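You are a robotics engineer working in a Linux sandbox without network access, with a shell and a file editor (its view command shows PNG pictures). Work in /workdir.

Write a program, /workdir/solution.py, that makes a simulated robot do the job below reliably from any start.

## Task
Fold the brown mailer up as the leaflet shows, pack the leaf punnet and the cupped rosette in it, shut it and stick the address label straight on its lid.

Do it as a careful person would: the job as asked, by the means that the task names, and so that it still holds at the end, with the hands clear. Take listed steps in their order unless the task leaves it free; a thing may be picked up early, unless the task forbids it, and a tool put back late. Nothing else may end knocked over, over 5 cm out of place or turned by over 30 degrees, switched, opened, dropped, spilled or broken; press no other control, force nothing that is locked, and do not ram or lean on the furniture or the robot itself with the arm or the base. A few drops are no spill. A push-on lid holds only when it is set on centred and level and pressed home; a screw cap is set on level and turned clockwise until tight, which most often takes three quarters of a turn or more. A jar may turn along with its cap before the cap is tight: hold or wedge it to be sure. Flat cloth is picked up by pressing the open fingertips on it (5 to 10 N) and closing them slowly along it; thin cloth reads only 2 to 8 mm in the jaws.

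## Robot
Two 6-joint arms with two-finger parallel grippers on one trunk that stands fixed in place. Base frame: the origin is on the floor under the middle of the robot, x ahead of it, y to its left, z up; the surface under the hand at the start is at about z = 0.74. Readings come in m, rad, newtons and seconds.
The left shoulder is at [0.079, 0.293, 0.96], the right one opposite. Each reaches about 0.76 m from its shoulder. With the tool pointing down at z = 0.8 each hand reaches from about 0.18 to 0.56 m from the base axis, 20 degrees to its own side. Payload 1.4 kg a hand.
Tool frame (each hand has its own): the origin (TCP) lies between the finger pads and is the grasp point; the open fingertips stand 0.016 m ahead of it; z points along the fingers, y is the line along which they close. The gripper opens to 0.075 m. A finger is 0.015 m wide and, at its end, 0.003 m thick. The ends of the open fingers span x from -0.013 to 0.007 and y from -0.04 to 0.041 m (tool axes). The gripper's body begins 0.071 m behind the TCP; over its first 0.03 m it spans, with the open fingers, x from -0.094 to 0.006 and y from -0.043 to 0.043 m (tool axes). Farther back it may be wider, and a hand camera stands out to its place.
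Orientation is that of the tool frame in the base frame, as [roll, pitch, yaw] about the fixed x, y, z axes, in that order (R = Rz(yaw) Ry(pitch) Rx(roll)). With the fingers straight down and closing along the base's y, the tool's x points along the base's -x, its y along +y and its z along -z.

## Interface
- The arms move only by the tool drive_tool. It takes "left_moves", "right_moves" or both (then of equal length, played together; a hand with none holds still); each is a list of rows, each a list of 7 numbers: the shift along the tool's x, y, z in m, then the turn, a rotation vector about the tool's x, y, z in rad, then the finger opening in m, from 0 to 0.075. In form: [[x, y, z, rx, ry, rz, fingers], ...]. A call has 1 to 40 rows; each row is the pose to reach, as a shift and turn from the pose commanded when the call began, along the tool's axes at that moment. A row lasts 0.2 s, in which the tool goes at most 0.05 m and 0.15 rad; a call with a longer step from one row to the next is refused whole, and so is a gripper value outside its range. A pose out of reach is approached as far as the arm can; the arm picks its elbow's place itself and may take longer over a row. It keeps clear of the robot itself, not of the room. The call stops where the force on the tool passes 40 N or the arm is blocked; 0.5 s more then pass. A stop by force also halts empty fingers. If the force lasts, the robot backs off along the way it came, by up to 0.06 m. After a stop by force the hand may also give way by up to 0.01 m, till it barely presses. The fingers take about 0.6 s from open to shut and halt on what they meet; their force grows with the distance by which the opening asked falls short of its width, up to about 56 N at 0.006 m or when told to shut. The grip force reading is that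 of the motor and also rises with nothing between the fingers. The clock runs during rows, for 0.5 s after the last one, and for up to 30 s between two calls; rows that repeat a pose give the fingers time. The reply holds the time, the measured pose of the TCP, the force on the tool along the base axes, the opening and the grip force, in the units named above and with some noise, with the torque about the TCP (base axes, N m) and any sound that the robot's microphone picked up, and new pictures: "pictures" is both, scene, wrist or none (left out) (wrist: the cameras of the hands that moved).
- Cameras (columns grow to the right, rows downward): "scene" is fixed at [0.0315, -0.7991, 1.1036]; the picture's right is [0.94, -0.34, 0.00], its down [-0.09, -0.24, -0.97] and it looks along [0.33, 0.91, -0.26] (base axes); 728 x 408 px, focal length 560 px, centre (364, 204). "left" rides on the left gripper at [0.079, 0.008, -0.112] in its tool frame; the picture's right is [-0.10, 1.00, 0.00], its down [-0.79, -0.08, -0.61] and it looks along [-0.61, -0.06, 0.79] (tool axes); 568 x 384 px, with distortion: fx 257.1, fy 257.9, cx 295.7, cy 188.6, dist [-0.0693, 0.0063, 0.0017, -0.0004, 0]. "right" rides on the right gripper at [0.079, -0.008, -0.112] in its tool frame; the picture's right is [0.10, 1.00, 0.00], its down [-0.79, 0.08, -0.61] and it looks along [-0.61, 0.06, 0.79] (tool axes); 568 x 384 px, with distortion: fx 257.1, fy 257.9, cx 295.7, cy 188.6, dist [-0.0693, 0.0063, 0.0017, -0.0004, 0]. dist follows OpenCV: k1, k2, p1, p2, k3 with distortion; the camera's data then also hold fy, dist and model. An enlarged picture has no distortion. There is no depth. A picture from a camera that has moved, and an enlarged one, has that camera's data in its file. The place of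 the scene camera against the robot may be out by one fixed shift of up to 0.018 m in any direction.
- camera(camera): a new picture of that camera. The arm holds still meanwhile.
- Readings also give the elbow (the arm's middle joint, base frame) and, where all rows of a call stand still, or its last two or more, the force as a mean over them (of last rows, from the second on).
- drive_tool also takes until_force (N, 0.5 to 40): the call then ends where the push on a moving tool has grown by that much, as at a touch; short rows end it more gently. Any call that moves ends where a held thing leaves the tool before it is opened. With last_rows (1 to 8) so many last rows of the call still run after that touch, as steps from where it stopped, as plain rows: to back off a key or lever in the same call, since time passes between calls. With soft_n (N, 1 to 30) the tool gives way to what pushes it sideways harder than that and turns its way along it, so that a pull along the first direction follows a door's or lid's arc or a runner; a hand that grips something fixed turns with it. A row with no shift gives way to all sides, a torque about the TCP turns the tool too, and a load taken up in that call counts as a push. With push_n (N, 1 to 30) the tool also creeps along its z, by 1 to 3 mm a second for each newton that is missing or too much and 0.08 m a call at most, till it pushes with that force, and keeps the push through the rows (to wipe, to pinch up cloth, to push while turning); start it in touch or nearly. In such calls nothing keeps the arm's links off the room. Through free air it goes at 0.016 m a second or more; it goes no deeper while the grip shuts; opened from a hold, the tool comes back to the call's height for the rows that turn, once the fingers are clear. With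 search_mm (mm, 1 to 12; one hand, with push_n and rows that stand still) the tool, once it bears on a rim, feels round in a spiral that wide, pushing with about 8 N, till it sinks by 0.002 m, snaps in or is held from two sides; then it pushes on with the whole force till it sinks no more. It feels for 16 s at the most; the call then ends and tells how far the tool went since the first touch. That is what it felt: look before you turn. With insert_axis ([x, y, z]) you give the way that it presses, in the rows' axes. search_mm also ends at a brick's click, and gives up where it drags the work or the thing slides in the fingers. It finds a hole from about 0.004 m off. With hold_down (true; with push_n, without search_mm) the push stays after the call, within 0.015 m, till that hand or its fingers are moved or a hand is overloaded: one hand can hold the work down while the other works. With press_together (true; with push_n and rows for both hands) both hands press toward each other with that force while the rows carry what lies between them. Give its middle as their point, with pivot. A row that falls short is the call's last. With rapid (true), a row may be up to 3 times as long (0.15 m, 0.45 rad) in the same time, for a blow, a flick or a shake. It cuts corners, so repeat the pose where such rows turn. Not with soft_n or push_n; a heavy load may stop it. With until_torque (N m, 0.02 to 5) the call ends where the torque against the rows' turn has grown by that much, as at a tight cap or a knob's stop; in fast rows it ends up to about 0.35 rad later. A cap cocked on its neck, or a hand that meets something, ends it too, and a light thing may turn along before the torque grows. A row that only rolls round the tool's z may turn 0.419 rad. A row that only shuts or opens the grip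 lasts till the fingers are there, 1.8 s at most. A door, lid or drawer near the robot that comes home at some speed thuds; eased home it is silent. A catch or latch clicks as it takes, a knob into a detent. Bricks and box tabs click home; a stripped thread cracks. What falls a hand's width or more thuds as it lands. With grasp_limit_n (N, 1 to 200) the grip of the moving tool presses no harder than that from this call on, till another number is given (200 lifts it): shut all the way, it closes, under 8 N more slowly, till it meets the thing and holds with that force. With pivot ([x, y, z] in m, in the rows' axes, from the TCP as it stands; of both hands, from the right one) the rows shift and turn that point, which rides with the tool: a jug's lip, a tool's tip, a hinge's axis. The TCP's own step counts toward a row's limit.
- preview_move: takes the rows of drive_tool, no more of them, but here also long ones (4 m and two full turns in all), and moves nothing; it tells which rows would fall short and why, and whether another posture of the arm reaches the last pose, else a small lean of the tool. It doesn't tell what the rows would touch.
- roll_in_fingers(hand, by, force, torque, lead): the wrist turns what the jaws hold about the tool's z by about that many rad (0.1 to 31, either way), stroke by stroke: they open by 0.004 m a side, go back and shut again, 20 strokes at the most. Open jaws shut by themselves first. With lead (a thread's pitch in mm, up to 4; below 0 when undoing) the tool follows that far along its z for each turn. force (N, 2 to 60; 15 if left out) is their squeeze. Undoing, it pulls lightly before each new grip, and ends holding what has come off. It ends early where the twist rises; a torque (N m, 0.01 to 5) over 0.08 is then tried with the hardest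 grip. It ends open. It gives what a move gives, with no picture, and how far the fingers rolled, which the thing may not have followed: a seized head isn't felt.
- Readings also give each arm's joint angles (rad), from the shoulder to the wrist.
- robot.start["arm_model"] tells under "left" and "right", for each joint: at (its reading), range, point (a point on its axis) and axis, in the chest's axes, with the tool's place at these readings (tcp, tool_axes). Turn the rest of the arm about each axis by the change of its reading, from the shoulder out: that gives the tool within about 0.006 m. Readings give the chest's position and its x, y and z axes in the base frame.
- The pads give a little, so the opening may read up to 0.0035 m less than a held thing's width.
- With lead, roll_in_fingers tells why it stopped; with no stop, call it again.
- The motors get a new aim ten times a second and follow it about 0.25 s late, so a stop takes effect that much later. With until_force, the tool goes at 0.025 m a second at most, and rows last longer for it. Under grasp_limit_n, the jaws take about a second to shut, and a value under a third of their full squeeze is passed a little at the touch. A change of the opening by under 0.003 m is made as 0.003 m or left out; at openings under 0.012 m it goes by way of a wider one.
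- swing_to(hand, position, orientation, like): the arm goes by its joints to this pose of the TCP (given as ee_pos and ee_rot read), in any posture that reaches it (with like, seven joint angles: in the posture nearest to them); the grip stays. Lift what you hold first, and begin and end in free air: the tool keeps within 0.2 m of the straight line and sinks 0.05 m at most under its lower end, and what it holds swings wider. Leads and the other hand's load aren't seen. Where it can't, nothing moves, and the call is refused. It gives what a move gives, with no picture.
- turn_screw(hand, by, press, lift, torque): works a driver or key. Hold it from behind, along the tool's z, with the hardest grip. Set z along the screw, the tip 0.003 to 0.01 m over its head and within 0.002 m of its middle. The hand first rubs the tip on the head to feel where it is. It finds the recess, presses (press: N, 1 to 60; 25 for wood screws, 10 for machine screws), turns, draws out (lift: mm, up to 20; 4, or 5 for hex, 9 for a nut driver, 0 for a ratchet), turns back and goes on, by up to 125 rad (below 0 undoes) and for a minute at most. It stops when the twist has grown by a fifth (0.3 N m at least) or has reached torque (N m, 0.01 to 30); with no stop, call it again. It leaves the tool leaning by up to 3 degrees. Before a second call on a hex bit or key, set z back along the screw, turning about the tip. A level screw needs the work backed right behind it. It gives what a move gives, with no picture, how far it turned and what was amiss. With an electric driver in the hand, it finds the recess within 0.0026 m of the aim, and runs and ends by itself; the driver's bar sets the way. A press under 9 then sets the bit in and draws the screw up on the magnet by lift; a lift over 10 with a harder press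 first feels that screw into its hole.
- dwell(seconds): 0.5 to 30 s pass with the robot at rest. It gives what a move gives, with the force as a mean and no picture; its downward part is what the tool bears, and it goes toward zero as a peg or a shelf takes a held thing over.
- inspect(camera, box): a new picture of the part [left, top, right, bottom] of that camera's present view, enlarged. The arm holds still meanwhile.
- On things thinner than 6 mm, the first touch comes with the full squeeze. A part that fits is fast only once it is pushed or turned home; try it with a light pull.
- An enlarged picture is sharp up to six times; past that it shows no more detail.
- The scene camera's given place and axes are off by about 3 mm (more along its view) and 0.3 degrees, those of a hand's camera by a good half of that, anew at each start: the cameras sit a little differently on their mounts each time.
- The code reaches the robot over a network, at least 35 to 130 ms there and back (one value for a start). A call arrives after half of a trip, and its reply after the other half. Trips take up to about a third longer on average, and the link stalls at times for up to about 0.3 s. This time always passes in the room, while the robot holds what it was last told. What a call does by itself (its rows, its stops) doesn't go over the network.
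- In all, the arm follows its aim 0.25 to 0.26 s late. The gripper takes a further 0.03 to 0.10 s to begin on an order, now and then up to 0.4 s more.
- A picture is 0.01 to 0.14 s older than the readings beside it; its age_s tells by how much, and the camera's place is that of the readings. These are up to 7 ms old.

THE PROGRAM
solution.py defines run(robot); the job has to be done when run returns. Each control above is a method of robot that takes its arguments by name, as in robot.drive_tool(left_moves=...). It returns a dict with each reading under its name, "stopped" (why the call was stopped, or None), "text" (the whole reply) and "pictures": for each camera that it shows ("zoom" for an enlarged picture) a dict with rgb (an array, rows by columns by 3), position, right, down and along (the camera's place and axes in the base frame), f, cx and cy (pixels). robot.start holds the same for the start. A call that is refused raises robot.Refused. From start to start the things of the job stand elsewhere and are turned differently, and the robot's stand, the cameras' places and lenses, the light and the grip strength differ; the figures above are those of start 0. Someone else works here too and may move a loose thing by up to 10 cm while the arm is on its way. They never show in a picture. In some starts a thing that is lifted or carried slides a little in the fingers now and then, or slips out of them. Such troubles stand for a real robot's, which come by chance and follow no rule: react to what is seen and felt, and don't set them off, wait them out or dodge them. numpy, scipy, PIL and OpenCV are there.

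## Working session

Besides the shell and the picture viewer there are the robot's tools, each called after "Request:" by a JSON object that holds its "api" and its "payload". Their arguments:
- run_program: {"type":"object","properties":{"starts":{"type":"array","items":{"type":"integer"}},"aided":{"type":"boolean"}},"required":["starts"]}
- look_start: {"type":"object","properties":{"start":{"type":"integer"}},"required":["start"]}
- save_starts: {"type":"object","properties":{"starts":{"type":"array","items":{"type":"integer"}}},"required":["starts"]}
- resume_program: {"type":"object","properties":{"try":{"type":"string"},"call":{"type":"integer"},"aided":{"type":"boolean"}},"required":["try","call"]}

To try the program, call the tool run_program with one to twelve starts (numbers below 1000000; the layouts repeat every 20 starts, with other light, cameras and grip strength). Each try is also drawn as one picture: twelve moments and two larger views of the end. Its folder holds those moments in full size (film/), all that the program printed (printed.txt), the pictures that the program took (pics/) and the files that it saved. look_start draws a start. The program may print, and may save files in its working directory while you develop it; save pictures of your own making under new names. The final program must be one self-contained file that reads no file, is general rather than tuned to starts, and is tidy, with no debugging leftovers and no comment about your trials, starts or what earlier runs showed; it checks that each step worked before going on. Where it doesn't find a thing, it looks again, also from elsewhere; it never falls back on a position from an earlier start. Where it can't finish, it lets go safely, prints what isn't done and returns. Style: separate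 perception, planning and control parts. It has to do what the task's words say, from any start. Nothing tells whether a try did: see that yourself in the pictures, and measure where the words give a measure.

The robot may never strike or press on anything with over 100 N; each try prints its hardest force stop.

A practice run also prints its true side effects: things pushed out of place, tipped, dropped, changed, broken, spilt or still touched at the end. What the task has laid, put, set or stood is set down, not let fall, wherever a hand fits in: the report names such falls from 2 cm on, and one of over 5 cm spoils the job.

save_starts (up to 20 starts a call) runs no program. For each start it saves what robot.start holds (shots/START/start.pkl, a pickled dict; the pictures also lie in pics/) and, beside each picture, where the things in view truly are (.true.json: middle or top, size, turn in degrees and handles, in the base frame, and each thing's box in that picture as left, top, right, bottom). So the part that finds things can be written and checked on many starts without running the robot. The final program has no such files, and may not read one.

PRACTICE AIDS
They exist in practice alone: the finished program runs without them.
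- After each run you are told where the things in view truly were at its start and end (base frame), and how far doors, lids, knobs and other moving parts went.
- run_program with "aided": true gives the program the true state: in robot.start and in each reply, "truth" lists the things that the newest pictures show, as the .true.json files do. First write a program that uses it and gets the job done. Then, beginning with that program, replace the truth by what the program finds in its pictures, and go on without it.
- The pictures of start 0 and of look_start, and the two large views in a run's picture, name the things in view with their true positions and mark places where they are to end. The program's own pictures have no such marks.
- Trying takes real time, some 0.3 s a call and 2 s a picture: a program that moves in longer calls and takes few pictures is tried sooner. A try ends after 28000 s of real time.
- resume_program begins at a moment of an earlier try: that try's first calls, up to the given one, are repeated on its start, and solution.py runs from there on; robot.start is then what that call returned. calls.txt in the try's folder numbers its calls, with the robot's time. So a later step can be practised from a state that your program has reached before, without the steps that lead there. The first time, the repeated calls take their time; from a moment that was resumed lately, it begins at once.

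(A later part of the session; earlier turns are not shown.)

```bash
cd /workdir/src; cat g_folds.py h_goods.py k_hands.py
```

```text
# ======================================================================
# Planning: the folds. Each is a list of keys for the hand on the given side of the mailer.
# ======================================================================

SETTING_TIME = 12


class Spring:
    """How far to fold a crease so that it stays at some angle: it keeps a share of what is beyond its elastic range."""

    ELASTIC, FARTHEST = 9, 160

    def __init__(self):
        self.shares, self.folds = [0.67], {}

    def top_for(self, name, rest):
        top, rested = self.folds.get(name, (self.ELASTIC, 0))
        return min(top + (rest - rested) / np.median(self.shares), self.FARTHEST)

    def note(self, name, top, rest):
        if 0.5 < rest / (top - self.ELASTIC) < 0.85:
            self.folds[name] = top, rest
            self.shares.append(rest / (top - self.ELASTIC))


def grasp_ways(mailer, panel, into, spread):
    """Orientations with the pads on a panel's faces, pointing about along `into` in the flat blank's axes."""
    tilt = rot_z(-yaw_of(mailer.pose)) @ mailer.poses()[panel][:3, :3]
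    z = unit(into)
    ways = tilt @ rot_z(np.arange(-spread, spread + 1, 6) * DEG) @ np.column_stack([np.cross(Z, z), Z, z])
    return np.concatenate([ways, ways @ rot_z(np.pi)])


ASTRIDE = (rot_x(np.arange(-24, 49, 3) * DEG)[:, None] @ rot_y(np.array([-6, 0, 6]) * DEG)
           @ rot_z(np.pi / 2) @ DOWN).reshape(-1, 3, 3)


BOTH_TIPS = (rot_z(np.arange(0, 360, 15) * DEG)[:, None] @ rot_y(np.arange(-45, 46, 9) * DEG) @ DOWN).reshape(-1, 3, 3)


def edge_way(side, trace, lean, bow):
    """The pads stand along the heading `trace` and lean across it; given for the right hand."""
    R = rot_z(trace * DEG) @ rot_x(lean * DEG) @ DOWN @ rot_y(-bow * DEG)
    return np.diag([SIDE[side], 1, 1]) @ R @ np.diag([1, SIDE[side], 1])


def hold_down(mailer, panel, u, v, opening):
    """Press a panel on the table with both fingertips."""
    def key(w, push=0, **options):
        return Key(mailer, panel, (u, v, w), (0, 0, -push), opening, BOTH_TIPS, **options)

    return [key(55), key(1.5, rows=10, rigid=True), key(1.5, 24, rows=4, rigid=True), key(1.5, 24, rigid=True)]


def scoop_back(mailer, side):
    """Raise the back of the flat blank: a pad pushes on the edge of the wing, lifts it by friction and slips under."""
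    s = SIDE[side]
    inward = heading(252 * DEG) * [s, 1, 1]

    def key(angle, way, pinch, lift, deep, rows, above=0, stop=True, **options):
        return Key(mailer.folded(back=angle), side + " wing", [92 * s, 194.5, above - 1.2] + deep * inward,
                   pinch * inward + lift * Z, 75, edge_way(side, *way), (-5.2, -s * 37.5, 0), rows, stop, **options)

    first = (182, 10, 0)
    keys = [key(0, first, 0, 0, -8, 1, 25), key(0, first, 0, 0, -8, 4, 5, settle=True), key(0, first, 0, -2, -8, 4),
            key(0, first, 6, -1, 0, 6, stop=False), key(0, first, 6, -1, 0, 2), key(8, first, 6, 1, 0, 7),
            key(8, (180, 12, 30), 6, 1, 0, 8), key(8, (148, 22, 30), 5, 1, 0, 8), key(16, (148, 22, 30), 3.5, 1.5, 0, 4),
            key(30, (148, 22, 30), 3, 1.5, 3, 6), key(50, (155, 22, 30), 2, 1, 10, 7),
            key(70, (160, 22, 30), 0.5, 1.2, 20, 8, wait=SETTING_TIME), key(50, (155, 22, 30), 0, 0, 10, 6, stop=False),
            key(24, (150, 22, 30), 0, 0, 0, 6, stop=False)]
    away = key(24, (150, 22, 30), 0, 0, -10, 6, 35)
    away.point[0] += s * 70 * MM
    return keys + [away]


def rocked(mailer):
    """The blank with its raised back pressed flat, so that its front stands off the table."""
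    angle = min(mailer.angles["back"] - 3 * DEG, 28 * DEG)
    return Mailer(mailer.pose @ PANELS["back"].fold(-angle), mailer.angles | {"back": angle})


def rock(mailer, side):
    """Rock the blank: one fingertip presses just behind the back crease, and the base comes up against the other."""
    s, blank, behind = SIDE[side], rocked(mailer), 14
    angle = blank.angles["back"]
    ahead = np.sqrt(77.5 ** 2 - (behind * np.sin(angle)) ** 2) - behind * np.cos(angle)
    way = edge_way(side, 180, np.arctan2(ahead * np.sin(angle), behind + ahead * np.cos(angle)) / DEG, 42)

    def key(w, push=0, **options):
        return Key(blank, "back", (45 * s, 49 + behind, w), (0, 0, -push), 75, way, (4, -s * 38.7, 0), **options)

    return [key(47), key(1.5, rows=10), key(1.5, 24, rows=4), key(1.5, 24)]


def sweep_front(mailer, side):
    """Fold the front wall of the rocked blank by its edge."""
    s, blank, start = SIDE[side], rocked(mailer), mailer.angles["front"] / DEG

    def key(angle, pinch, lift, opening, rows, point=(45, -112.9, -1.5), way=(180, -12, 20), up=22, **options):
        return Key(blank.folded(front=angle), "front", np.multiply(point, (s, 1, 1)), (0, pinch, lift), opening,
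                   edge_way(side, *way), (0, s * opening / 2, -up), rows, **options)

    top = partial(key, 100, 0, 3.5, 24, way=(180, -5, 25), up=18)
    return [key(start, 0, 0, 50, 1, (45, -140, 23)), key(start, 0, 0, 50, 5, (45, -124, -8), settle=True),
            key(start, 3, 1, 50, 5), key(start, 3, 2, 50, 2, stop=True), key(max(start, 30), 2.5, 3.5, 50, 6, stop=True),
            key(70, 0, 3.5, 36, 6), top(5), top(1, stop=True), key(70, 0, 1, 36, 5), key(30, 0, 0, 50, 6),
            key(30, 0, 0, 50, 6, (55, -165, 19))]


def push_back(mailer, side, top):
    """Fold the raised back wall to `top` and hold it there.

    At first the fingers' straight edge pushes on the lid's corner, as the wing would give way; then their tips move
    down to the wall itself.
    """
    s, start, lid = SIDE[side], mailer.degrees("back"), mailer.degrees("lid")
    ways = [rot_x(-lean * DEG) @ rot_y(s * bow * DEG) @ rot_z(np.pi / 2 + s * skew * DEG) @ DOWN
            for lean in range(-10, 31, 5) for bow in range(20, 41, 5) for skew in range(-20, 21, 10)]

    def corner(angle, u, v, deep, push=0, **options):
        bent = mailer.folded(back=angle, lid=max(lid, 9 * (push > 0)))
        return Key(bent, "lid", (s * u, v, 0), (-0.4 * s * push, -0.4 * push, push), 0, ways, (5, 0, -deep), **options)

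    def behind(angle, u, v, w, push=0, **options):
        return Key(mailer.folded(back=angle), "back", (s * u, v, w), (0, 0, push), **options)

    if start < 70:
        deep = min(20, 2.3 * start)
        keys = [corner(start, 95, 220, -25), corner(start, 92, 214, deep, settle=True), corner(start, 79, 207, deep, stop=True),
                *(corner(angle, 79, 203, 26, 1.5, rows=5, stop=True) for angle in (35, 50, 65, 80) if start + 8 < angle <= top)]
    else:
        keys = [behind(start, 130, 166, -30), behind(start, 80, 166, -14)]
    if top < 90:
        keys[-1].wait = SETTING_TIME
        return keys + [corner(28, 82, 207, 20), corner(28, 95, 220, 20), corner(28, 100, 220, -30)]
    stages = [(95, 76, 170, -4, 1.5), (112, 66, 135, -4, 2), (130, 55, 102, -3, 3)]
    return [*keys, *(behind(*stage, stop=True) for stage in stages), behind(top, 55, 98, -3, 4),
            behind(top, 55, 98, -3, 4, rows=2, wait=SETTING_TIME), *(behind(*stage[:4], stage[4] / 2) for stage in stages[::-1]),
            behind(84, 95, 160, -22), behind(84, 150, 160, -28)]


def take_front(mailer, side):
    """Pinch the front wall, which stands it upright."""
    s, angle = SIDE[side], min(mailer.angles["front"], np.pi / 2)
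    v = -49 - (64 * np.cos(angle) + 33 / np.tan(angle)) / 2
    ways = grasp_ways(mailer.folded(front=90), "front", Y, 48)
    ways = ways[ways[:, 0, 2] * s < -0.45]
    taken = Mailer(mailer.pose @ shift([0, (v + 49) * MM, 0]), mailer.angles).folded(front=90)
    u, opening = (38, 36) if mailer.angles[side + " outer"] > 1 else (48, 56)
    return [Key(mailer, "base", (s * (u + 20), v, 83), opening=opening, ways=ways),
            Key(mailer, "base", (s * u, v, 33), opening=opening, ways=ways, rigid=True, rows=8),
            Key(taken, "base", (s * u, -49, 33), ways=ways, rigid=True, rows=8)]


def fold_ear(mailer, side, wall, top):
    """Push an ear far round with one finger while the other backs its wall, so that it springs back square."""
    name, s, t = f"{side} {wall} ear", SIDE[side], 1 if wall == "back" else -1
    start = mailer.angles[name] / DEG
    ways = np.array([rot_z(s * t * skew * DEG) @ rot_y(s * by * DEG) @ rot_z((1 - s * t) * np.pi / 2) @ DOWN
                     for skew in range(-6, 31, 6) for by in range(6, 55, 3)])

    def key(angle, radius, height, opening, w=-2, push=0, **options):
        return Key(mailer.folded(**{name: angle}), name, (s * (80 + radius), t * (49 + height), w), (0, 0, push),
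                   opening, ways, (0, -s * opening / 2, 0), **options)

    sweep = [key(*stage, push=2) for stage in ((0, 37, 14, 38), (28, 39, 19, 38), (50, 38, 24, 38), (75, 35, 27, 39),
                                               (100, 31, 29, 36)) if stage[0] > start - 1]
    gap = 2 + 24 * np.sin(top * DEG)
    return [key(start, 62, 50, 38, -14), key(start, 37, 14, 38, -10), *sweep,
            key(125, 26, 29, 26, push=2, rows=3, stop=True), key(top, 24, 28, gap, push=2, rows=5),
            key(top, 24, 28, gap, push=2, rows=2, wait=SETTING_TIME), key(125, 26, 27, 26, push=1, rows=5),
            key(100, 28, 25, 34, -3), key(90, 30, 25, 38, -14), key(90, 30, 55, 38, -45)]


def side_key(mailer, side, angles, radius, v, w, push=0, drag=0, opening=0, **options):
    """A fingertip lies behind the inner wall; of open jaws it is the inner one."""
    s = SIDE[side]
    if opening:
        options |= {"ways": ASTRIDE, "tool": (0, s * opening / 2, 0)}
    folded = mailer.folded(**{f"{side} {part}": angle for part, angle in zip(("outer", "top", "inner"), angles)})
    return Key(folded, side + " inner", (s * (153.1 + radius), v, w), (s * drag, 0, push), opening, **options)


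def roll_side(mailer, side):
    """From under the raised side flap: sweep it up, roll it in over the ears and bring the jaws round it."""
    key = partial(side_key, mailer, side)
    return [key((7, 0, 0), 78, -34, -11), key((7, 0, 0), 50, -34, -9, stop=True),
            key((35, 0, 0), 47, -20, -10, 1.5), key((60, 0, 0), 42, -12, -4, 1.5), key((91, 0, 0), 38, -8, -3, 2),
            key((91, 20, 0), 38, -8, -3, 3, opening=1), key((91, 30, 0), 39, -8, -3, 3, opening=66, rows=12, stop=True),
            key((91, 55, 10), 42, -8, -3, 3, 1, 66), key((91, 70, 25), 45, -8, -3, 3, 1, 66, stop=True),
            key((91, 72, 55), 44, -6, -3, 2, 1, 60, stop=True), key((90, 75, 80), 42, -5, -3, 2, 0.5, 36, rows=5, stop=True),
            key((90, 85, 88), 40, -5, -1.5, opening=18, rows=5, stop=True)]


def press_ridge(mailer, side, force):
    """Leave the side wall and press its ridge home."""
    s = SIDE[side]

    def key(v, w, opening, push=0, **options):
        return Key(mailer, "base", (s * 80, v, w), (0, 0, -push), opening, ASTRIDE, **options)

    return [key(-5, 20, 30), key(-12, 80, 30, rows=6), key(-12, 80, 0, rows=4), key(-10, 65, 0, rows=4),
            key(-10, 65, 0, force, rows=4), key(-10, 65, 0, force, rows=3, stop=True), key(-10, 66, 0, rows=2),
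            key(-25, 100, 0)]


# ======================================================================
# Planning: the goods
# ======================================================================

class Good:
    """A thing to pack. It stands on the origin of its frame, and the jaws take it across its y axis (mm, N, degrees).

    It is set down with a slight tilt, which keeps the thick part of the outer finger off the side wall.
    """

    def __init__(self, size, symmetry, squeeze, place, tilt, grip, lean):
        self.size, self.squeeze = np.array(size) * MM, squeeze
        low_edge = self.size[1] / 2 * abs(np.sin(tilt * DEG))
        self.place = pose(rot_y(tilt * DEG) @ rot_z(np.pi / 2), [*np.array(place) * MM, CARD / 2 + low_edge])
        self.grip = tip_pose(rot_y(-lean * DEG) @ DOWN, np.array(grip) * MM)
        self.turns = pose(rot_z(np.arange(symmetry) * 2 * np.pi / symmetry), np.zeros(3))

    def block(self, T):
        return T @ shift(Z * self.size[2] / 2), cuboid(*self.size)


GOODS = {"rosette": Good((48, 48, 23), 24, 3, (-35, 6), 12, (0, 0, 8), 34),
         "punnet": Good((85, 52, 17), 2, 4, (27, 1), -6, (-2, 0, 5), 30)}


def set_in(mailer, good, held):
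    """The way of a good down into the box; `held` is its pose in the tool frame."""
    T = good.place @ inv(held)
    return [Key(mailer, "base", apply(T, TIP) / MM + (0, -back, up), opening=good.size[1] / MM, ways=T[:3, :3])
            for back, up in ((45, 90), (0, 78), (0, 8), (0, -1))]



# ======================================================================
# Control: moves and strokes in the scene
# ======================================================================

NO_ARM = np.array([[0, 0, 0, 0.001]])


class Hands:
    """Plans moves that keep clear of the scene, and carries them out."""

    def __init__(self, rig, scene):
        self.rig, self.scene = rig, scene

    def judge(self, hand, other_arm=None, without=()):
        other_arm = self.rig[OTHER[hand]].balls() if other_arm is None else other_arm
        return Judge(self.rig[hand], self.scene.things(without), other_arm)

    def room(self, hand, opening):
        blocks = {"table": TABLE} | TRUNK | self.scene.things() | self.scene.mailer.boxes()
        return Room(hand, blocks, self.rig[OTHER[hand]].balls(), opening)

    def go(self, hand, T, opening=None, settle=True, room=0.015):
        """Go to a pose through free air. The jaws shut before they leave, or open once they have room."""
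        arm = self.rig[hand]
        opening = arm.opening if opening is None else opening
        if opening < arm.opening - 0.003:
            self.rig.grip(hand, opening, rows=3)
        space = self.room(hand, max(opening, arm.width))
        way = space.way(inverse(hand, arm.goal), inverse(hand, T), room)
        rows = self.rig.eased(hand, self.rig.swing(hand, [forward(hand, q) for q in way]))
        gaps = [min(space.gaps(inverse(hand, row)).min(), 0.008) for row in rows]
        if not self.rig.play({hand: rows}, {hand: [arm.opening] * np.argmax(gaps) + [opening]}, {hand: np.zeros(3)}):
            raise Trouble(f"the {hand} arm was stopped on its way")
        arm.learn()
        if settle:
            self.rig.settle(hand, 0.0015, 2)
            arm.learn()
            arm.bias = np.zeros(6)

    def park(self, hand, opening=None):
        s = SIDE[hand]
        self.go(hand, tip_pose(rot_z(s * 0.5) @ DOWN, [0.31, -s * 0.37, 1.02]), opening, settle=False)

    def plan(self, hand, keys, other_arm=None, without=(), onward=False):
        """A stroke through the keys; `onward`, it starts as the hand now stands."""
        arm = self.rig[hand]
        if onward:
            mailer = self.scene.mailer
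            here = Key(mailer, "base", apply(inv(mailer.pose) @ arm.goal, keys[0].tool) / MM, arm.push @ mailer.pose[:3, :3],
                       arm.opening / MM)
            here.tool, here.ways, here.reached = keys[0].tool, arm.goal[None, :3, :3], True
            keys = [here, *keys]
        return Stroke(self.judge(hand, other_arm, without), keys)

    def follow(self, stroke, approach=True, braced=False, parts=slice(None)):
        """Carry out a stroke; `braced`, the other hand pushes back as hard as this one does sideways."""
        hand, other = stroke.hand, OTHER[stroke.hand]
        if stroke.cost > 100:
            raise Trouble(f"the {hand} hand has no room for its next stroke")
        if approach:
            self.go(hand, stroke.rows[0][0], stroke.rows[0][1].opening)
        for rows in stroke.parts()[parts]:
            poses, keys = zip(*rows)
            pushes, last = np.array([key.force() for key in keys]), keys[-1]
            self.play({hand: poses} | ({other: [self.rig[other].goal]} if braced else {}),
                      {hand: [key.opening for key in keys]}, {hand: pushes, other: pushes * [-1, -1, 0]})
            self.scene.mailer = last.mailer
            if last.settle:
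                self.rig.settle(hand)
            if last.insist:
                self.insist(hand)
            if last.wait:
                self.rig.dwell(last.wait)

    def do(self, hand, keys, onward=False, **options):
        self.follow(self.plan(hand, keys, onward=onward), not onward, **options)

    def play(self, *rows, **options):
        if not self.rig.play(*rows, **options):
            raise Trouble("a move was stopped: " + str(self.rig.reply["stopped"]))

    def insist(self, hand):
        """Push harder, against the other hand, till the stroke has got where it was meant to."""
        arm, other = self.rig[hand], self.rig[OTHER[hand]]
        way = unit(arm.push * [1, 1, 0])
        for _ in range(6):
            short = (other.lag() - arm.lag()) @ way
            if short < 0.006:
                return
            push = arm.push + way * min(1.5, 0.4 + 50 * short)
            self.play({h: [self.rig[h].goal] * 4 for h in HANDS}, None, {hand: push, other.hand: push * [-1, -1, 0]})

    def move(self, hand, *poses, speed=0.04, push=None, **options):
        """Take the fingertips straight through the poses."""
        rows = self.rig.eased(hand, self.rig.line(hand, poses, speed))
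        self.play({hand: rows}, None, None if push is None else {hand: push}, **options)

    def press(self, hand, force):
        """Change gradually to a downward push of that force."""
        arm = self.rig[hand]
        self.play({hand: [arm.goal] * 5}, None, {hand: arm.push + np.outer([0.25, 0.5, 0.75, 1], -force * Z - arm.push)})

    def lift(self, hand, height):
        """Ease off and rise."""
        arm = self.rig[hand]
        rows = [arm.goal] * 3 + self.rig.line(hand, [shift(height * Z) @ arm.goal], 0.06)
        self.play({hand: rows}, None, {hand: np.outer([0.6, 0.3, 0], arm.push)})

    def let_go(self, hand):
        """Ease off, open the jaws and draw them back along the fingers."""
        arm = self.rig[hand]
        self.press(hand, 0)
        self.rig.grip(hand, max(arm.opening, arm.width + 0.006, 0.027), grasp_limit_n=200)
        ends = [arm.goal @ shift(-back * Z) for back in (0.075, 0.05, 0.03)]
        self.move(hand, next((T for T in ends if arm.margin(T) > 0.03), shift(0.05 * Z) @ arm.goal), speed=0.06)

    def carry(self, hand, panel, goal, down=0):
        """Move with a held panel till the mailer is in the goal's state."""
        arm, start = self.rig[hand], self.scene.mailer
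        grasp = inv(start.poses()[panel]) @ arm.goal
        self.move(hand, *(start.toward(goal, t).poses()[panel] @ grasp for t in np.arange(1, 9) / 8), speed=0.06, push=-down * Z)
        self.scene.mailer = goal

    def make_way(self, stroke):
        """Park the other hand if it is near the stroke."""
        other = OTHER[stroke.hand]
        if gap_between(stroke.swept(), self.rig[other].balls()) < 0.07:
            self.park(other)

    def drag(self, goal, force=13):
        """Press the blank with a fingertip of each hand and slide it to the goal."""
        start = self.scene.mailer.site()
        holds = drag_holds(self.scene.mailer, goal, {hand: self.judge(hand, NO_ARM) for hand in HANDS})
        above = {hand: shift(0.03 * Z) @ start @ holds[hand] for hand in HANDS}
        if gap_between(arm_balls("left", inverse("left", above["left"]), 0), self.rig["right"].balls()) < 0.05:
            self.park("right")
        for hand in HANDS:
            self.go(hand, above[hand], 0.0)
        self.play({h: self.rig.eased(h, self.rig.line(h, [shift(1.5 * MM * Z) @ start @ holds[h]], 0.04)) for h in HANDS})
        self.play({h: [start @ holds[h]] * 3 for h in HANDS}, None, {h: np.outer([0.4, 0.8, 1], -force * Z) for h in HANDS})
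        ways = {h: apply(goal @ holds[h], TIP) - apply(start @ holds[h], TIP) for h in HANDS}
        count = int(max(map(np.linalg.norm, ways.values())) / 0.008) + 3
        stages = [blend(start, goal, min(k / count, 1), np.zeros(3)) for k in range(1, count + 3)]
        self.play({h: [stage @ holds[h] for stage in stages] for h in HANDS}, None,
                  {h: force * (0.42 * ways[h] / (np.linalg.norm(ways[h]) + 0.002) - Z) for h in HANDS})
        self.scene.mailer = self.scene.mailer.placed(goal)
        ends = {h: shift(self.rig[h].lag() * [1, 1, 0]) @ self.rig[h].goal for h in HANDS}
        self.play({h: [shift(z * MM * Z) @ ends[h] for z in (0, 0, 0, 4, 12, 30, 50, 60)] for h in HANDS}, None,
                  {h: np.outer([1, 0.5, 0], -force * Z) for h in HANDS})
```

```bash
cd /workdir/src; cat m_job.py
```

```text
# ======================================================================
# The job
# ======================================================================

def usual_site(x, yaw=-90):
    return level_pose(x, 0, TABLE_TOP + CARD / 2, yaw * DEG)


def side_parts(side):
    return [f"{side} {part}" for part in ("outer", "top", "inner")]


class Job:
    """The steps in their order. Each is repeated, from what the pictures then show, till it has worked."""

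    def __init__(self, robot):
        self.rig, self.scene, self.spring = Rig(robot), Scene(), Spring()
        self.hands = Hands(self.rig, self.scene)
        self.eye = Eye(self.hands)
        self.holds = {}

    @property
    def mailer(self):
        return self.scene.mailer

    def stages(self):
        return {"finding the things": self.eye.survey, "raising the walls": self.raise_walls,
                "folding the sides": self.fold_sides, "packing": self.pack, "folding the wings": self.fold_wings,
                "shutting the lid": self.shut, "sticking the label on": self.label}

    def achieve(self, name, least, step, tries=4):
        """Repeat a step till the crease rests at that angle or more."""
        self.repeat(f"the {name} fold", lambda: self.mailer.degrees(name) >= least, step, family(name), tries)

    def repeat(self, what, done, step, creases=(), tries=4):
        for _ in range(tries):
            if done():
                return
            try:
                step()
            except Trouble as trouble:
                print(f"{what}: {trouble}; looking again")
                self.recover(creases)
        if not done():
            raise Trouble(f"{what} did not work")

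    def recover(self, creases):
        """Clear the hands off the mailer and measure it afresh."""
        self.clear()
        self.eye.track(nearest_hand(self.mailer.pose), dict.fromkeys(creases, 35), 0.04)

    def clear(self):
        for hand in sorted(HANDS, key=self.holds.__contains__):
            if self.rig[hand].tip()[2] < 0.99 or hand in self.holds:
                self.release(hand)
        for hand in HANDS:
            self.hands.park(hand)

    def release(self, hand):
        self.holds.pop(hand, None)
        self.hands.let_go(hand)

    def release_all(self):
        for hand in list(self.holds):
            self.release(hand)

    # ------------------------------------------------------------------ holding the mailer, and moving it

    def team(self, hand, hold, *works, without=()):
        """The other hand's hold, which keeps out of the way of this hand's strokes, and those strokes."""
        strokes = [self.hands.plan(hand, keys, NO_ARM, without) for keys in works]
        staying = max(hold[::-1], key=lambda key: np.linalg.norm(key.push))
        staying.later_cost = staying.cost(self.hands.judge(OTHER[hand], np.vstack([stroke.swept() for stroke in strokes]), without))
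        return [self.hands.plan(OTHER[hand], hold, NO_ARM, without), *strokes]

    def hold(self, stroke, panel, **options):
        self.release_all()
        self.hands.make_way(stroke)
        self.hands.follow(stroke, **options)
        self.holds[stroke.hand] = panel

    def site_for(self, strokes, usual, bother):
        return choose_site(self.mailer, strokes, usual, {hand: self.hands.judge(hand, NO_ARM) for hand in HANDS}, bother)

    def drag_for(self, plan, usual):
        """Drag the open blank to where the planned strokes are easy; tell which hand should work."""
        drafts = {hand: plan(self.mailer.placed(usual), hand, without=EVERYTHING) for hand in HANDS}
        for bother in (3, 8, 30):
            options = {hand: self.site_for(drafts[hand], usual, bother) for hand in HANDS}
            hand = min(HANDS, key=lambda h: options[h][1])
            if np.allclose(options[hand][0], self.mailer.site()):
                break
            self.hands.drag(options[hand][0])
            self.hands.park(OTHER[hand])
            self.eye.track(hand, {}, 0.024)
        return hand

    def bring(self, hand, site, swept=NO_ARM):
        """Take the mailer to the site by its front wall and hold it down there, clear of the other arm's way."""
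        other = OTHER[hand]
        if self.holds.get(hand) != "front":
            self.release_all()
            keys = take_front(self.mailer, hand)
            keys[-1].later_cost = take_front(self.mailer.placed(site), hand)[-1].cost(self.hands.judge(hand, swept))
            self.hold(self.hands.plan(hand, keys, NO_ARM), "front")
            low = self.rig[hand].goal
            self.hands.lift(hand, 0.015)
            self.hands.move(hand, low)
            self.eye.track(other, {"front": 6, "back": 4}, 0.02)
        self.hands.park(other)
        self.hands.press(hand, 0)
        self.hands.carry(hand, "front", self.mailer.placed(site @ inv(self.mailer.site()) @ self.mailer.pose))
        self.hands.press(hand, 20)
        self.eye.track(other, {"front": 4}, 0.02)
        if abs(apply(inv(self.mailer.poses()["front"]), self.rig[hand].tip())[2]) > 0.008:
            raise Trouble("the front wall is not between the fingers")

    def overfold(self, hand, name, rest, keys_for, spreads):
        """Fold a crease so far that it should spring back to `rest`, and learn from where it does."""
        top = self.spring.top_for(name, rest)
        self.hands.do(hand, keys_for(top))
        self.scene.mailer = self.mailer.folded(**{name: rest})
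        self.eye.track(hand, {name: 15} | spreads)
        self.spring.note(name, top, self.mailer.degrees(name))

    # ------------------------------------------------------------------ the front and back walls

    def raise_walls(self):
        self.achieve("back", 8, self.scoop)
        self.achieve("back", 20, self.lift_back)
        self.achieve("front", 35, self.sweep)
        self.achieve("back", 84, self.set_back)

    def plan_scoop(self, mailer, hand, **options):
        return self.team(hand, hold_down(mailer, "base", -25 * SIDE[hand], -12, 75), scoop_back(mailer, hand), **options)

    def plan_sweep(self, mailer, hand, **options):
        return self.team(hand, rock(mailer, OTHER[hand]), sweep_front(mailer, hand), **options)

    def plan_set_back(self, mailer, hand, **options):
        hold = hold_down(mailer, OTHER[hand] + " inner", -175 * SIDE[hand], 0, 60)
        return self.team(hand, hold, push_back(mailer, hand, self.spring.top_for("back", 92)), **options)

    def scoop(self):
        self.release_all()
        hand = self.drag_for(self.plan_scoop, usual_site(0.29))
        self.hold(self.plan_scoop(self.mailer, hand)[0], "base")
        self.eye.track(hand, {}, 0.008)
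        self.hands.do(hand, scoop_back(self.mailer, hand))
        self.eye.track(hand, {"back": 12, "lid": 8, hand + " wing": 15})

    def lift_back(self):
        hand = self.hold_flat()
        self.hands.do(hand, push_back(self.mailer, hand, 65))
        self.eye.track(hand, {"back": 12, "lid": 8, hand + " wing": 8})

    def sweep(self):
        def plan(mailer, hand, **options):
            return self.plan_sweep(mailer, hand, **options) + self.plan_set_back(mailer.folded(front=50), hand, **options)

        self.release_all()
        hand = self.drag_for(plan, usual_site(0.33))
        before = self.mailer
        try:
            self.hold(self.plan_sweep(before, hand)[0], "back")
            self.hands.do(hand, sweep_front(before, hand))
        finally:
            self.scene.mailer = self.mailer.folded(front=50)
            self.hold(self.plan_set_back(before.folded(front=50), hand)[0], "inner")
        self.eye.track(hand, {"front": 25, "back": 12, "lid": 5})

    def hold_flat(self):
        """Have one hand press the blank down by a side flap; tell the other hand."""
        for holder, panel in self.holds.items():
            if panel == "inner" and self.plan_set_back(self.mailer, OTHER[holder])[1].cost < 12:
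                return OTHER[holder]
        self.release_all()
        hand = self.drag_for(self.plan_set_back, usual_site(0.31))
        self.hold(self.plan_set_back(self.mailer, hand)[0], "inner")
        return hand

    def set_back(self):
        hand = self.hold_flat()
        self.overfold(hand, "back", 91, partial(push_back, self.mailer, hand), {"lid": 8, "front": 5, hand + " wing": 8})

    # ------------------------------------------------------------------ the sides

    def fold_sides(self):
        self.release_all()
        for side in sorted(HANDS, key=lambda side: self.plan_side(side)[2]):
            for wall in ("back", "front"):
                self.achieve(f"{side} {wall} ear", 86, partial(self.set_ear, side, wall))
            self.repeat(f"the {side} wall", lambda: self.side_stands(side), partial(self.roll, side), side_parts(side))

    def side_stands(self, side):
        outer, top, inner = map(self.mailer.degrees, side_parts(side))
        return outer > 80 and top + inner > 165

    def plan_side(self, side):
        """The site at which to fold a side, the room that the working arm then needs, and the cost."""
        usual = usual_site(0.39, -90 - 7 * SIDE[side])
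        mailer, ears = self.mailer.placed(usual).folded(front=90), {f"{side} {wall} ear": 92 for wall in ("back", "front")}
        works = [fold_ear(mailer, side, wall, 148) for wall in ("back", "front")] + [roll_side(mailer.folded(**ears), side)]
        strokes = self.team(side, take_front(mailer, OTHER[side])[-1:], *works, without=EVERYTHING)
        site, cost = self.site_for(strokes, usual, 0.5)
        return site, np.vstack([stroke.swept(site @ inv(usual)) for stroke in strokes[1:]]), cost

    def hold_for_side(self, side):
        if self.holds.get(OTHER[side]) != "front":
            self.bring(OTHER[side], *self.plan_side(side)[:2])

    def set_ear(self, side, wall):
        self.hold_for_side(side)
        self.overfold(side, f"{side} {wall} ear", 93, partial(fold_ear, self.mailer, side, wall), {"back": 5})

    def roll(self, side):
        """Tip the mailer to get a finger under the side, roll that in, squeeze it and push its tabs home."""
        self.hold_for_side(side)
        hands, arm, holder = self.hands, self.rig[side], OTHER[side]
        mailer, low = self.mailer, self.rig[holder].goal
        stroke = hands.plan(side, roll_side(mailer, side))
        hands.lift(holder, 0.021)
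        self.scene.mailer = mailer.folded(**{side + " outer": 7})
        hands.follow(stroke, parts=slice(1))
        hands.move(holder, low)
        hands.press(holder, 20)
        hands.follow(stroke, approach=False, parts=slice(1, None))
        self.rig.grip(side, 0, rows=8, grasp_limit_n=8)
        hands.move(side, shift(-0.01 * Z) @ arm.goal, speed=0.015, push=-14 * Z)
        hands.press(side, 0)
        self.rig.grip(side, 0.013, grasp_limit_n=200)
        self.rig.grip(side, 0.03)
        self.scene.mailer = mailer.folded(**dict.fromkeys(side_parts(side), 90))
        hands.do(side, press_ridge(self.mailer, side, 18), onward=True)
        self.eye.track(side, dict.fromkeys(side_parts(side), 12) | {"back": 5})

    # ------------------------------------------------------------------ the goods

    def plan_finish(self):
        """The site at which to pack, shut and label the box."""
        usual, plan = usual_site(0.4), partial(self.hands.plan, other_arm=NO_ARM, without=EVERYTHING)
        box = self.mailer.placed(usual)
        winged = box.folded(**{side + " wing": 92 for side in HANDS})
        label = self.scene.places["label"]
        _, held, _ = choose_label_grip(label, [box.placed(usual_site(0.39, yaw)) for yaw in (-100, -90, -80)],
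                                       self.hands.judge(nearest_hand(label), NO_ARM, ["label", "feeder"]))
        strokes = [*(plan(nearest_hand(self.scene.places[name]), set_in(box, good, inv(good.grip))) for name, good in GOODS.items()),
                   *(stroke for side in HANDS for stroke in self.team(side, take_lid(box, OTHER[side]), fold_wing(box, side, 148), without=EVERYTHING)),
                   *self.plan_flap(winged.folded(lid=50, tuck=20), without=EVERYTHING),
                   *[plan(nearest_hand(label), lay_label(winged.folded(lid=90, tuck=90), held))] * 2]
        return self.site_for(strokes, usual, 1)[0]

    def pack(self):
        self.bring(next(iter(self.holds), "left"), self.plan_finish())
        self.clear()
        for name in GOODS:
            self.repeat(f"packing the {name}", lambda: name not in self.scene.places, partial(self.put_in, name))

    def put_in(self, name):
        good, hands = GOODS[name], self.hands
        hand = self.eye.find(name)
        arm = self.rig[hand]
        self.eye.track(hand, {})
        grasps = self.scene.places[name] @ good.turns @ good.grip
        grasp = grasps[hands.judge(hand, without=["board", name]).cost(grasps, OPEN, {}).argmin()]
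        hands.go(hand, shift(0.045 * Z) @ grasp, OPEN)
        hands.move(hand, grasp)
        self.rig.settle(hand)
        self.rig.grip(hand, 0, rows=10, grasp_limit_n=good.squeeze)
        width = arm.width
        if abs(width - good.size[1]) > 0.008:
            raise Trouble(f"the {name} is not in the jaws")
        hands.move(hand, shift(0.06 * Z) @ grasp, carrying=True)
        del self.scene.places[name]
        before, above, near, down = (key.poses()[0] for key in set_in(self.mailer, good, inv(good.grip)))
        hands.go(hand, before, settle=False)
        for T, speed in ((above, 0.04), (near, 0.03)):
            hands.move(hand, T, speed=speed, carrying=True)
            self.rig.settle(hand)
        hands.move(hand, down, speed=0.015, carrying=True)
        self.rig.grip(hand, width + 0.006)
        hands.move(hand, above, before)
        self.rig.grip(hand, OPEN, grasp_limit_n=200)

    # ------------------------------------------------------------------ the lid

    def fold_wings(self):
        self.eye.track("left", {"lid": 5})
        for side in ("right", "left"):
            self.achieve(side + " wing", 86, partial(self.set_wing, side))

    def hold_lid(self, hand):
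        if self.holds.get(hand) != "lid":
            other = OTHER[hand]
            self.hold(self.team(other, take_lid(self.mailer, hand), fold_wing(self.mailer, other, 148))[0], "lid", parts=slice(-1))
            self.eye.track(other, {"lid": 5})

    def set_wing(self, side):
        self.hold_lid(OTHER[side])
        self.overfold(side, side + " wing", 93, partial(fold_wing, self.mailer, side), {"lid": 5})

    def shut(self):
        self.repeat("shutting the lid", lambda: self.mailer.degrees("lid") >= 87, self.advance_lid, ["lid", "tuck"], 9)
        self.clear()

    def advance_lid(self):
        lid, tuck = self.mailer.degrees("lid"), self.mailer.degrees("tuck")
        if tuck < 8 or lid < 30:
            self.bend_flap()
        elif tuck < 58:
            self.fold_flap()
        elif lid < 68:
            self.tuck_flap()
        else:
            self.release_all()
            self.hands.do("left", press_lid(self.mailer, 15))
            self.eye.track("left", {"lid": 6})

    def bend_flap(self):
        self.hold_lid("right")
        self.hands.park("left")
        self.hands.carry("right", "lid", self.mailer.folded(lid=LID_TILT), down=4)
        self.eye.track("left", {"lid": 6, "tuck": 5})
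        keys = lower_lid(self.mailer, "left")
        self.hands.do("left", keys[:3])
        self.release("right")
        self.hands.park("right")
        self.hands.do("left", keys[3:] + bend_tuck(self.mailer, "left"), onward=True)
        self.eye.track("left", {"lid": 12, "tuck": 14})

    def plan_flap(self, mailer, **options):
        return self.team("left", back_box(mailer.folded(lid=36, tuck=110), "right"), fold_tuck(mailer, "left"),
                         tuck_in(mailer.folded(lid=44, tuck=72), "left"), **options)

    def back_up(self):
        if self.holds.get("right") != "back":
            mailer = self.mailer
            self.hold(self.plan_flap(mailer)[0], "back")
            self.scene.mailer = mailer

    def fold_flap(self):
        self.back_up()
        self.hands.do("left", fold_tuck(self.mailer, "left"), braced=True)
        self.eye.track("left", {"lid": 10, "tuck": 20})

    def tuck_flap(self):
        self.back_up()
        self.hands.do("left", tuck_in(self.mailer, "left"), braced=True)
        self.hands.move("right", shift(0.02 * self.mailer.pose[:3, 1]) @ self.rig["right"].goal, push=np.zeros(3))
        self.hands.do("left", shut_lid(self.mailer, "left", 12), onward=True)
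        self.release("right")
        self.hands.park("right")
        self.eye.track("left", {"lid": 20, "tuck": 12}, 0.028)

    # ------------------------------------------------------------------ the label

    def label(self):
        self.repeat("the label", lambda: "label" not in self.scene.places, self.stick_label)

    def stick_label(self):
        hand = self.eye.find("label")
        held = self.peel(hand)
        self.lay(hand, held)
        self.scene.places["feeder"] = self.scene.places.pop("label")
        self.clear()

    def peel(self, hand):
        """Pinch the label's free end and peel it off its feeder; tell how it lies in the hand."""
        label, hands = self.scene.places["label"], self.hands
        grip, held, cost = choose_label_grip(label, [self.mailer], hands.judge(hand, NO_ARM, ["label", "feeder"]))
        if cost > 100:
            raise Trouble("the label cannot be brought to the lid")
        hands.go(hand, grip @ shift(-0.05 * Z), 0.04)
        for T in (grip @ shift(-0.02 * Z), grip):
            hands.move(hand, T)
            self.rig.settle(hand)
        self.rig.grip(hand, 0, rows=6)
        ways = np.array([(0, 3, 15), (0, 12, 30), (0, 25, 50), (0, 25, 100)]) * MM
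        hands.move(hand, *shift(ways @ label[:3, :3].T) @ grip, speed=0.03)
        return held

    def lay(self, hand, held):
        """Roll the label on, pin it with the other hand, slide the finger out from under it and dab it down."""
        hands, other, mailer = self.hands, OTHER[hand], self.mailer
        hands.do(hand, lay_label(mailer, held))
        pin = dab(mailer, 0, 22, 6)
        hands.do(other, [Key(mailer, "base", (15, 25, 100)), *pin[:4]])
        T = self.rig[hand].goal
        opened = [T @ shift(np.sign(T[2, 1]) * width / 2 * Y) for width in (0.004, 0.008, 0.012, 0.012, 0.012)]
        hands.play({hand: opened}, {hand: [0.004, 0.008, 0.012]})
        ways = np.array([(0, -35, 4), (30 * SIDE[hand], -40, 20), (120 * SIDE[hand], -40, 60)]) * MM
        hands.move(hand, *shift(ways @ mailer.pose[:3, :3].T) @ opened[-1], speed=0.025)
        hands.park(hand)
        hands.do(other, pin[4:] + [key for v in (8, -6, -18, -30, 31) for key in dab(mailer, 0, v, 6)], onward=True)


def run(robot):
    job = Job(robot)
    stages = job.stages()
    try:
        for name, stage in list(stages.items()):
            stage()
            del stages[name]
    except (Trouble, robot.Refused) as trouble:
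        print(f"Giving up: {trouble}. Not done: {', '.join(stages)}.")
        job.clear()
```

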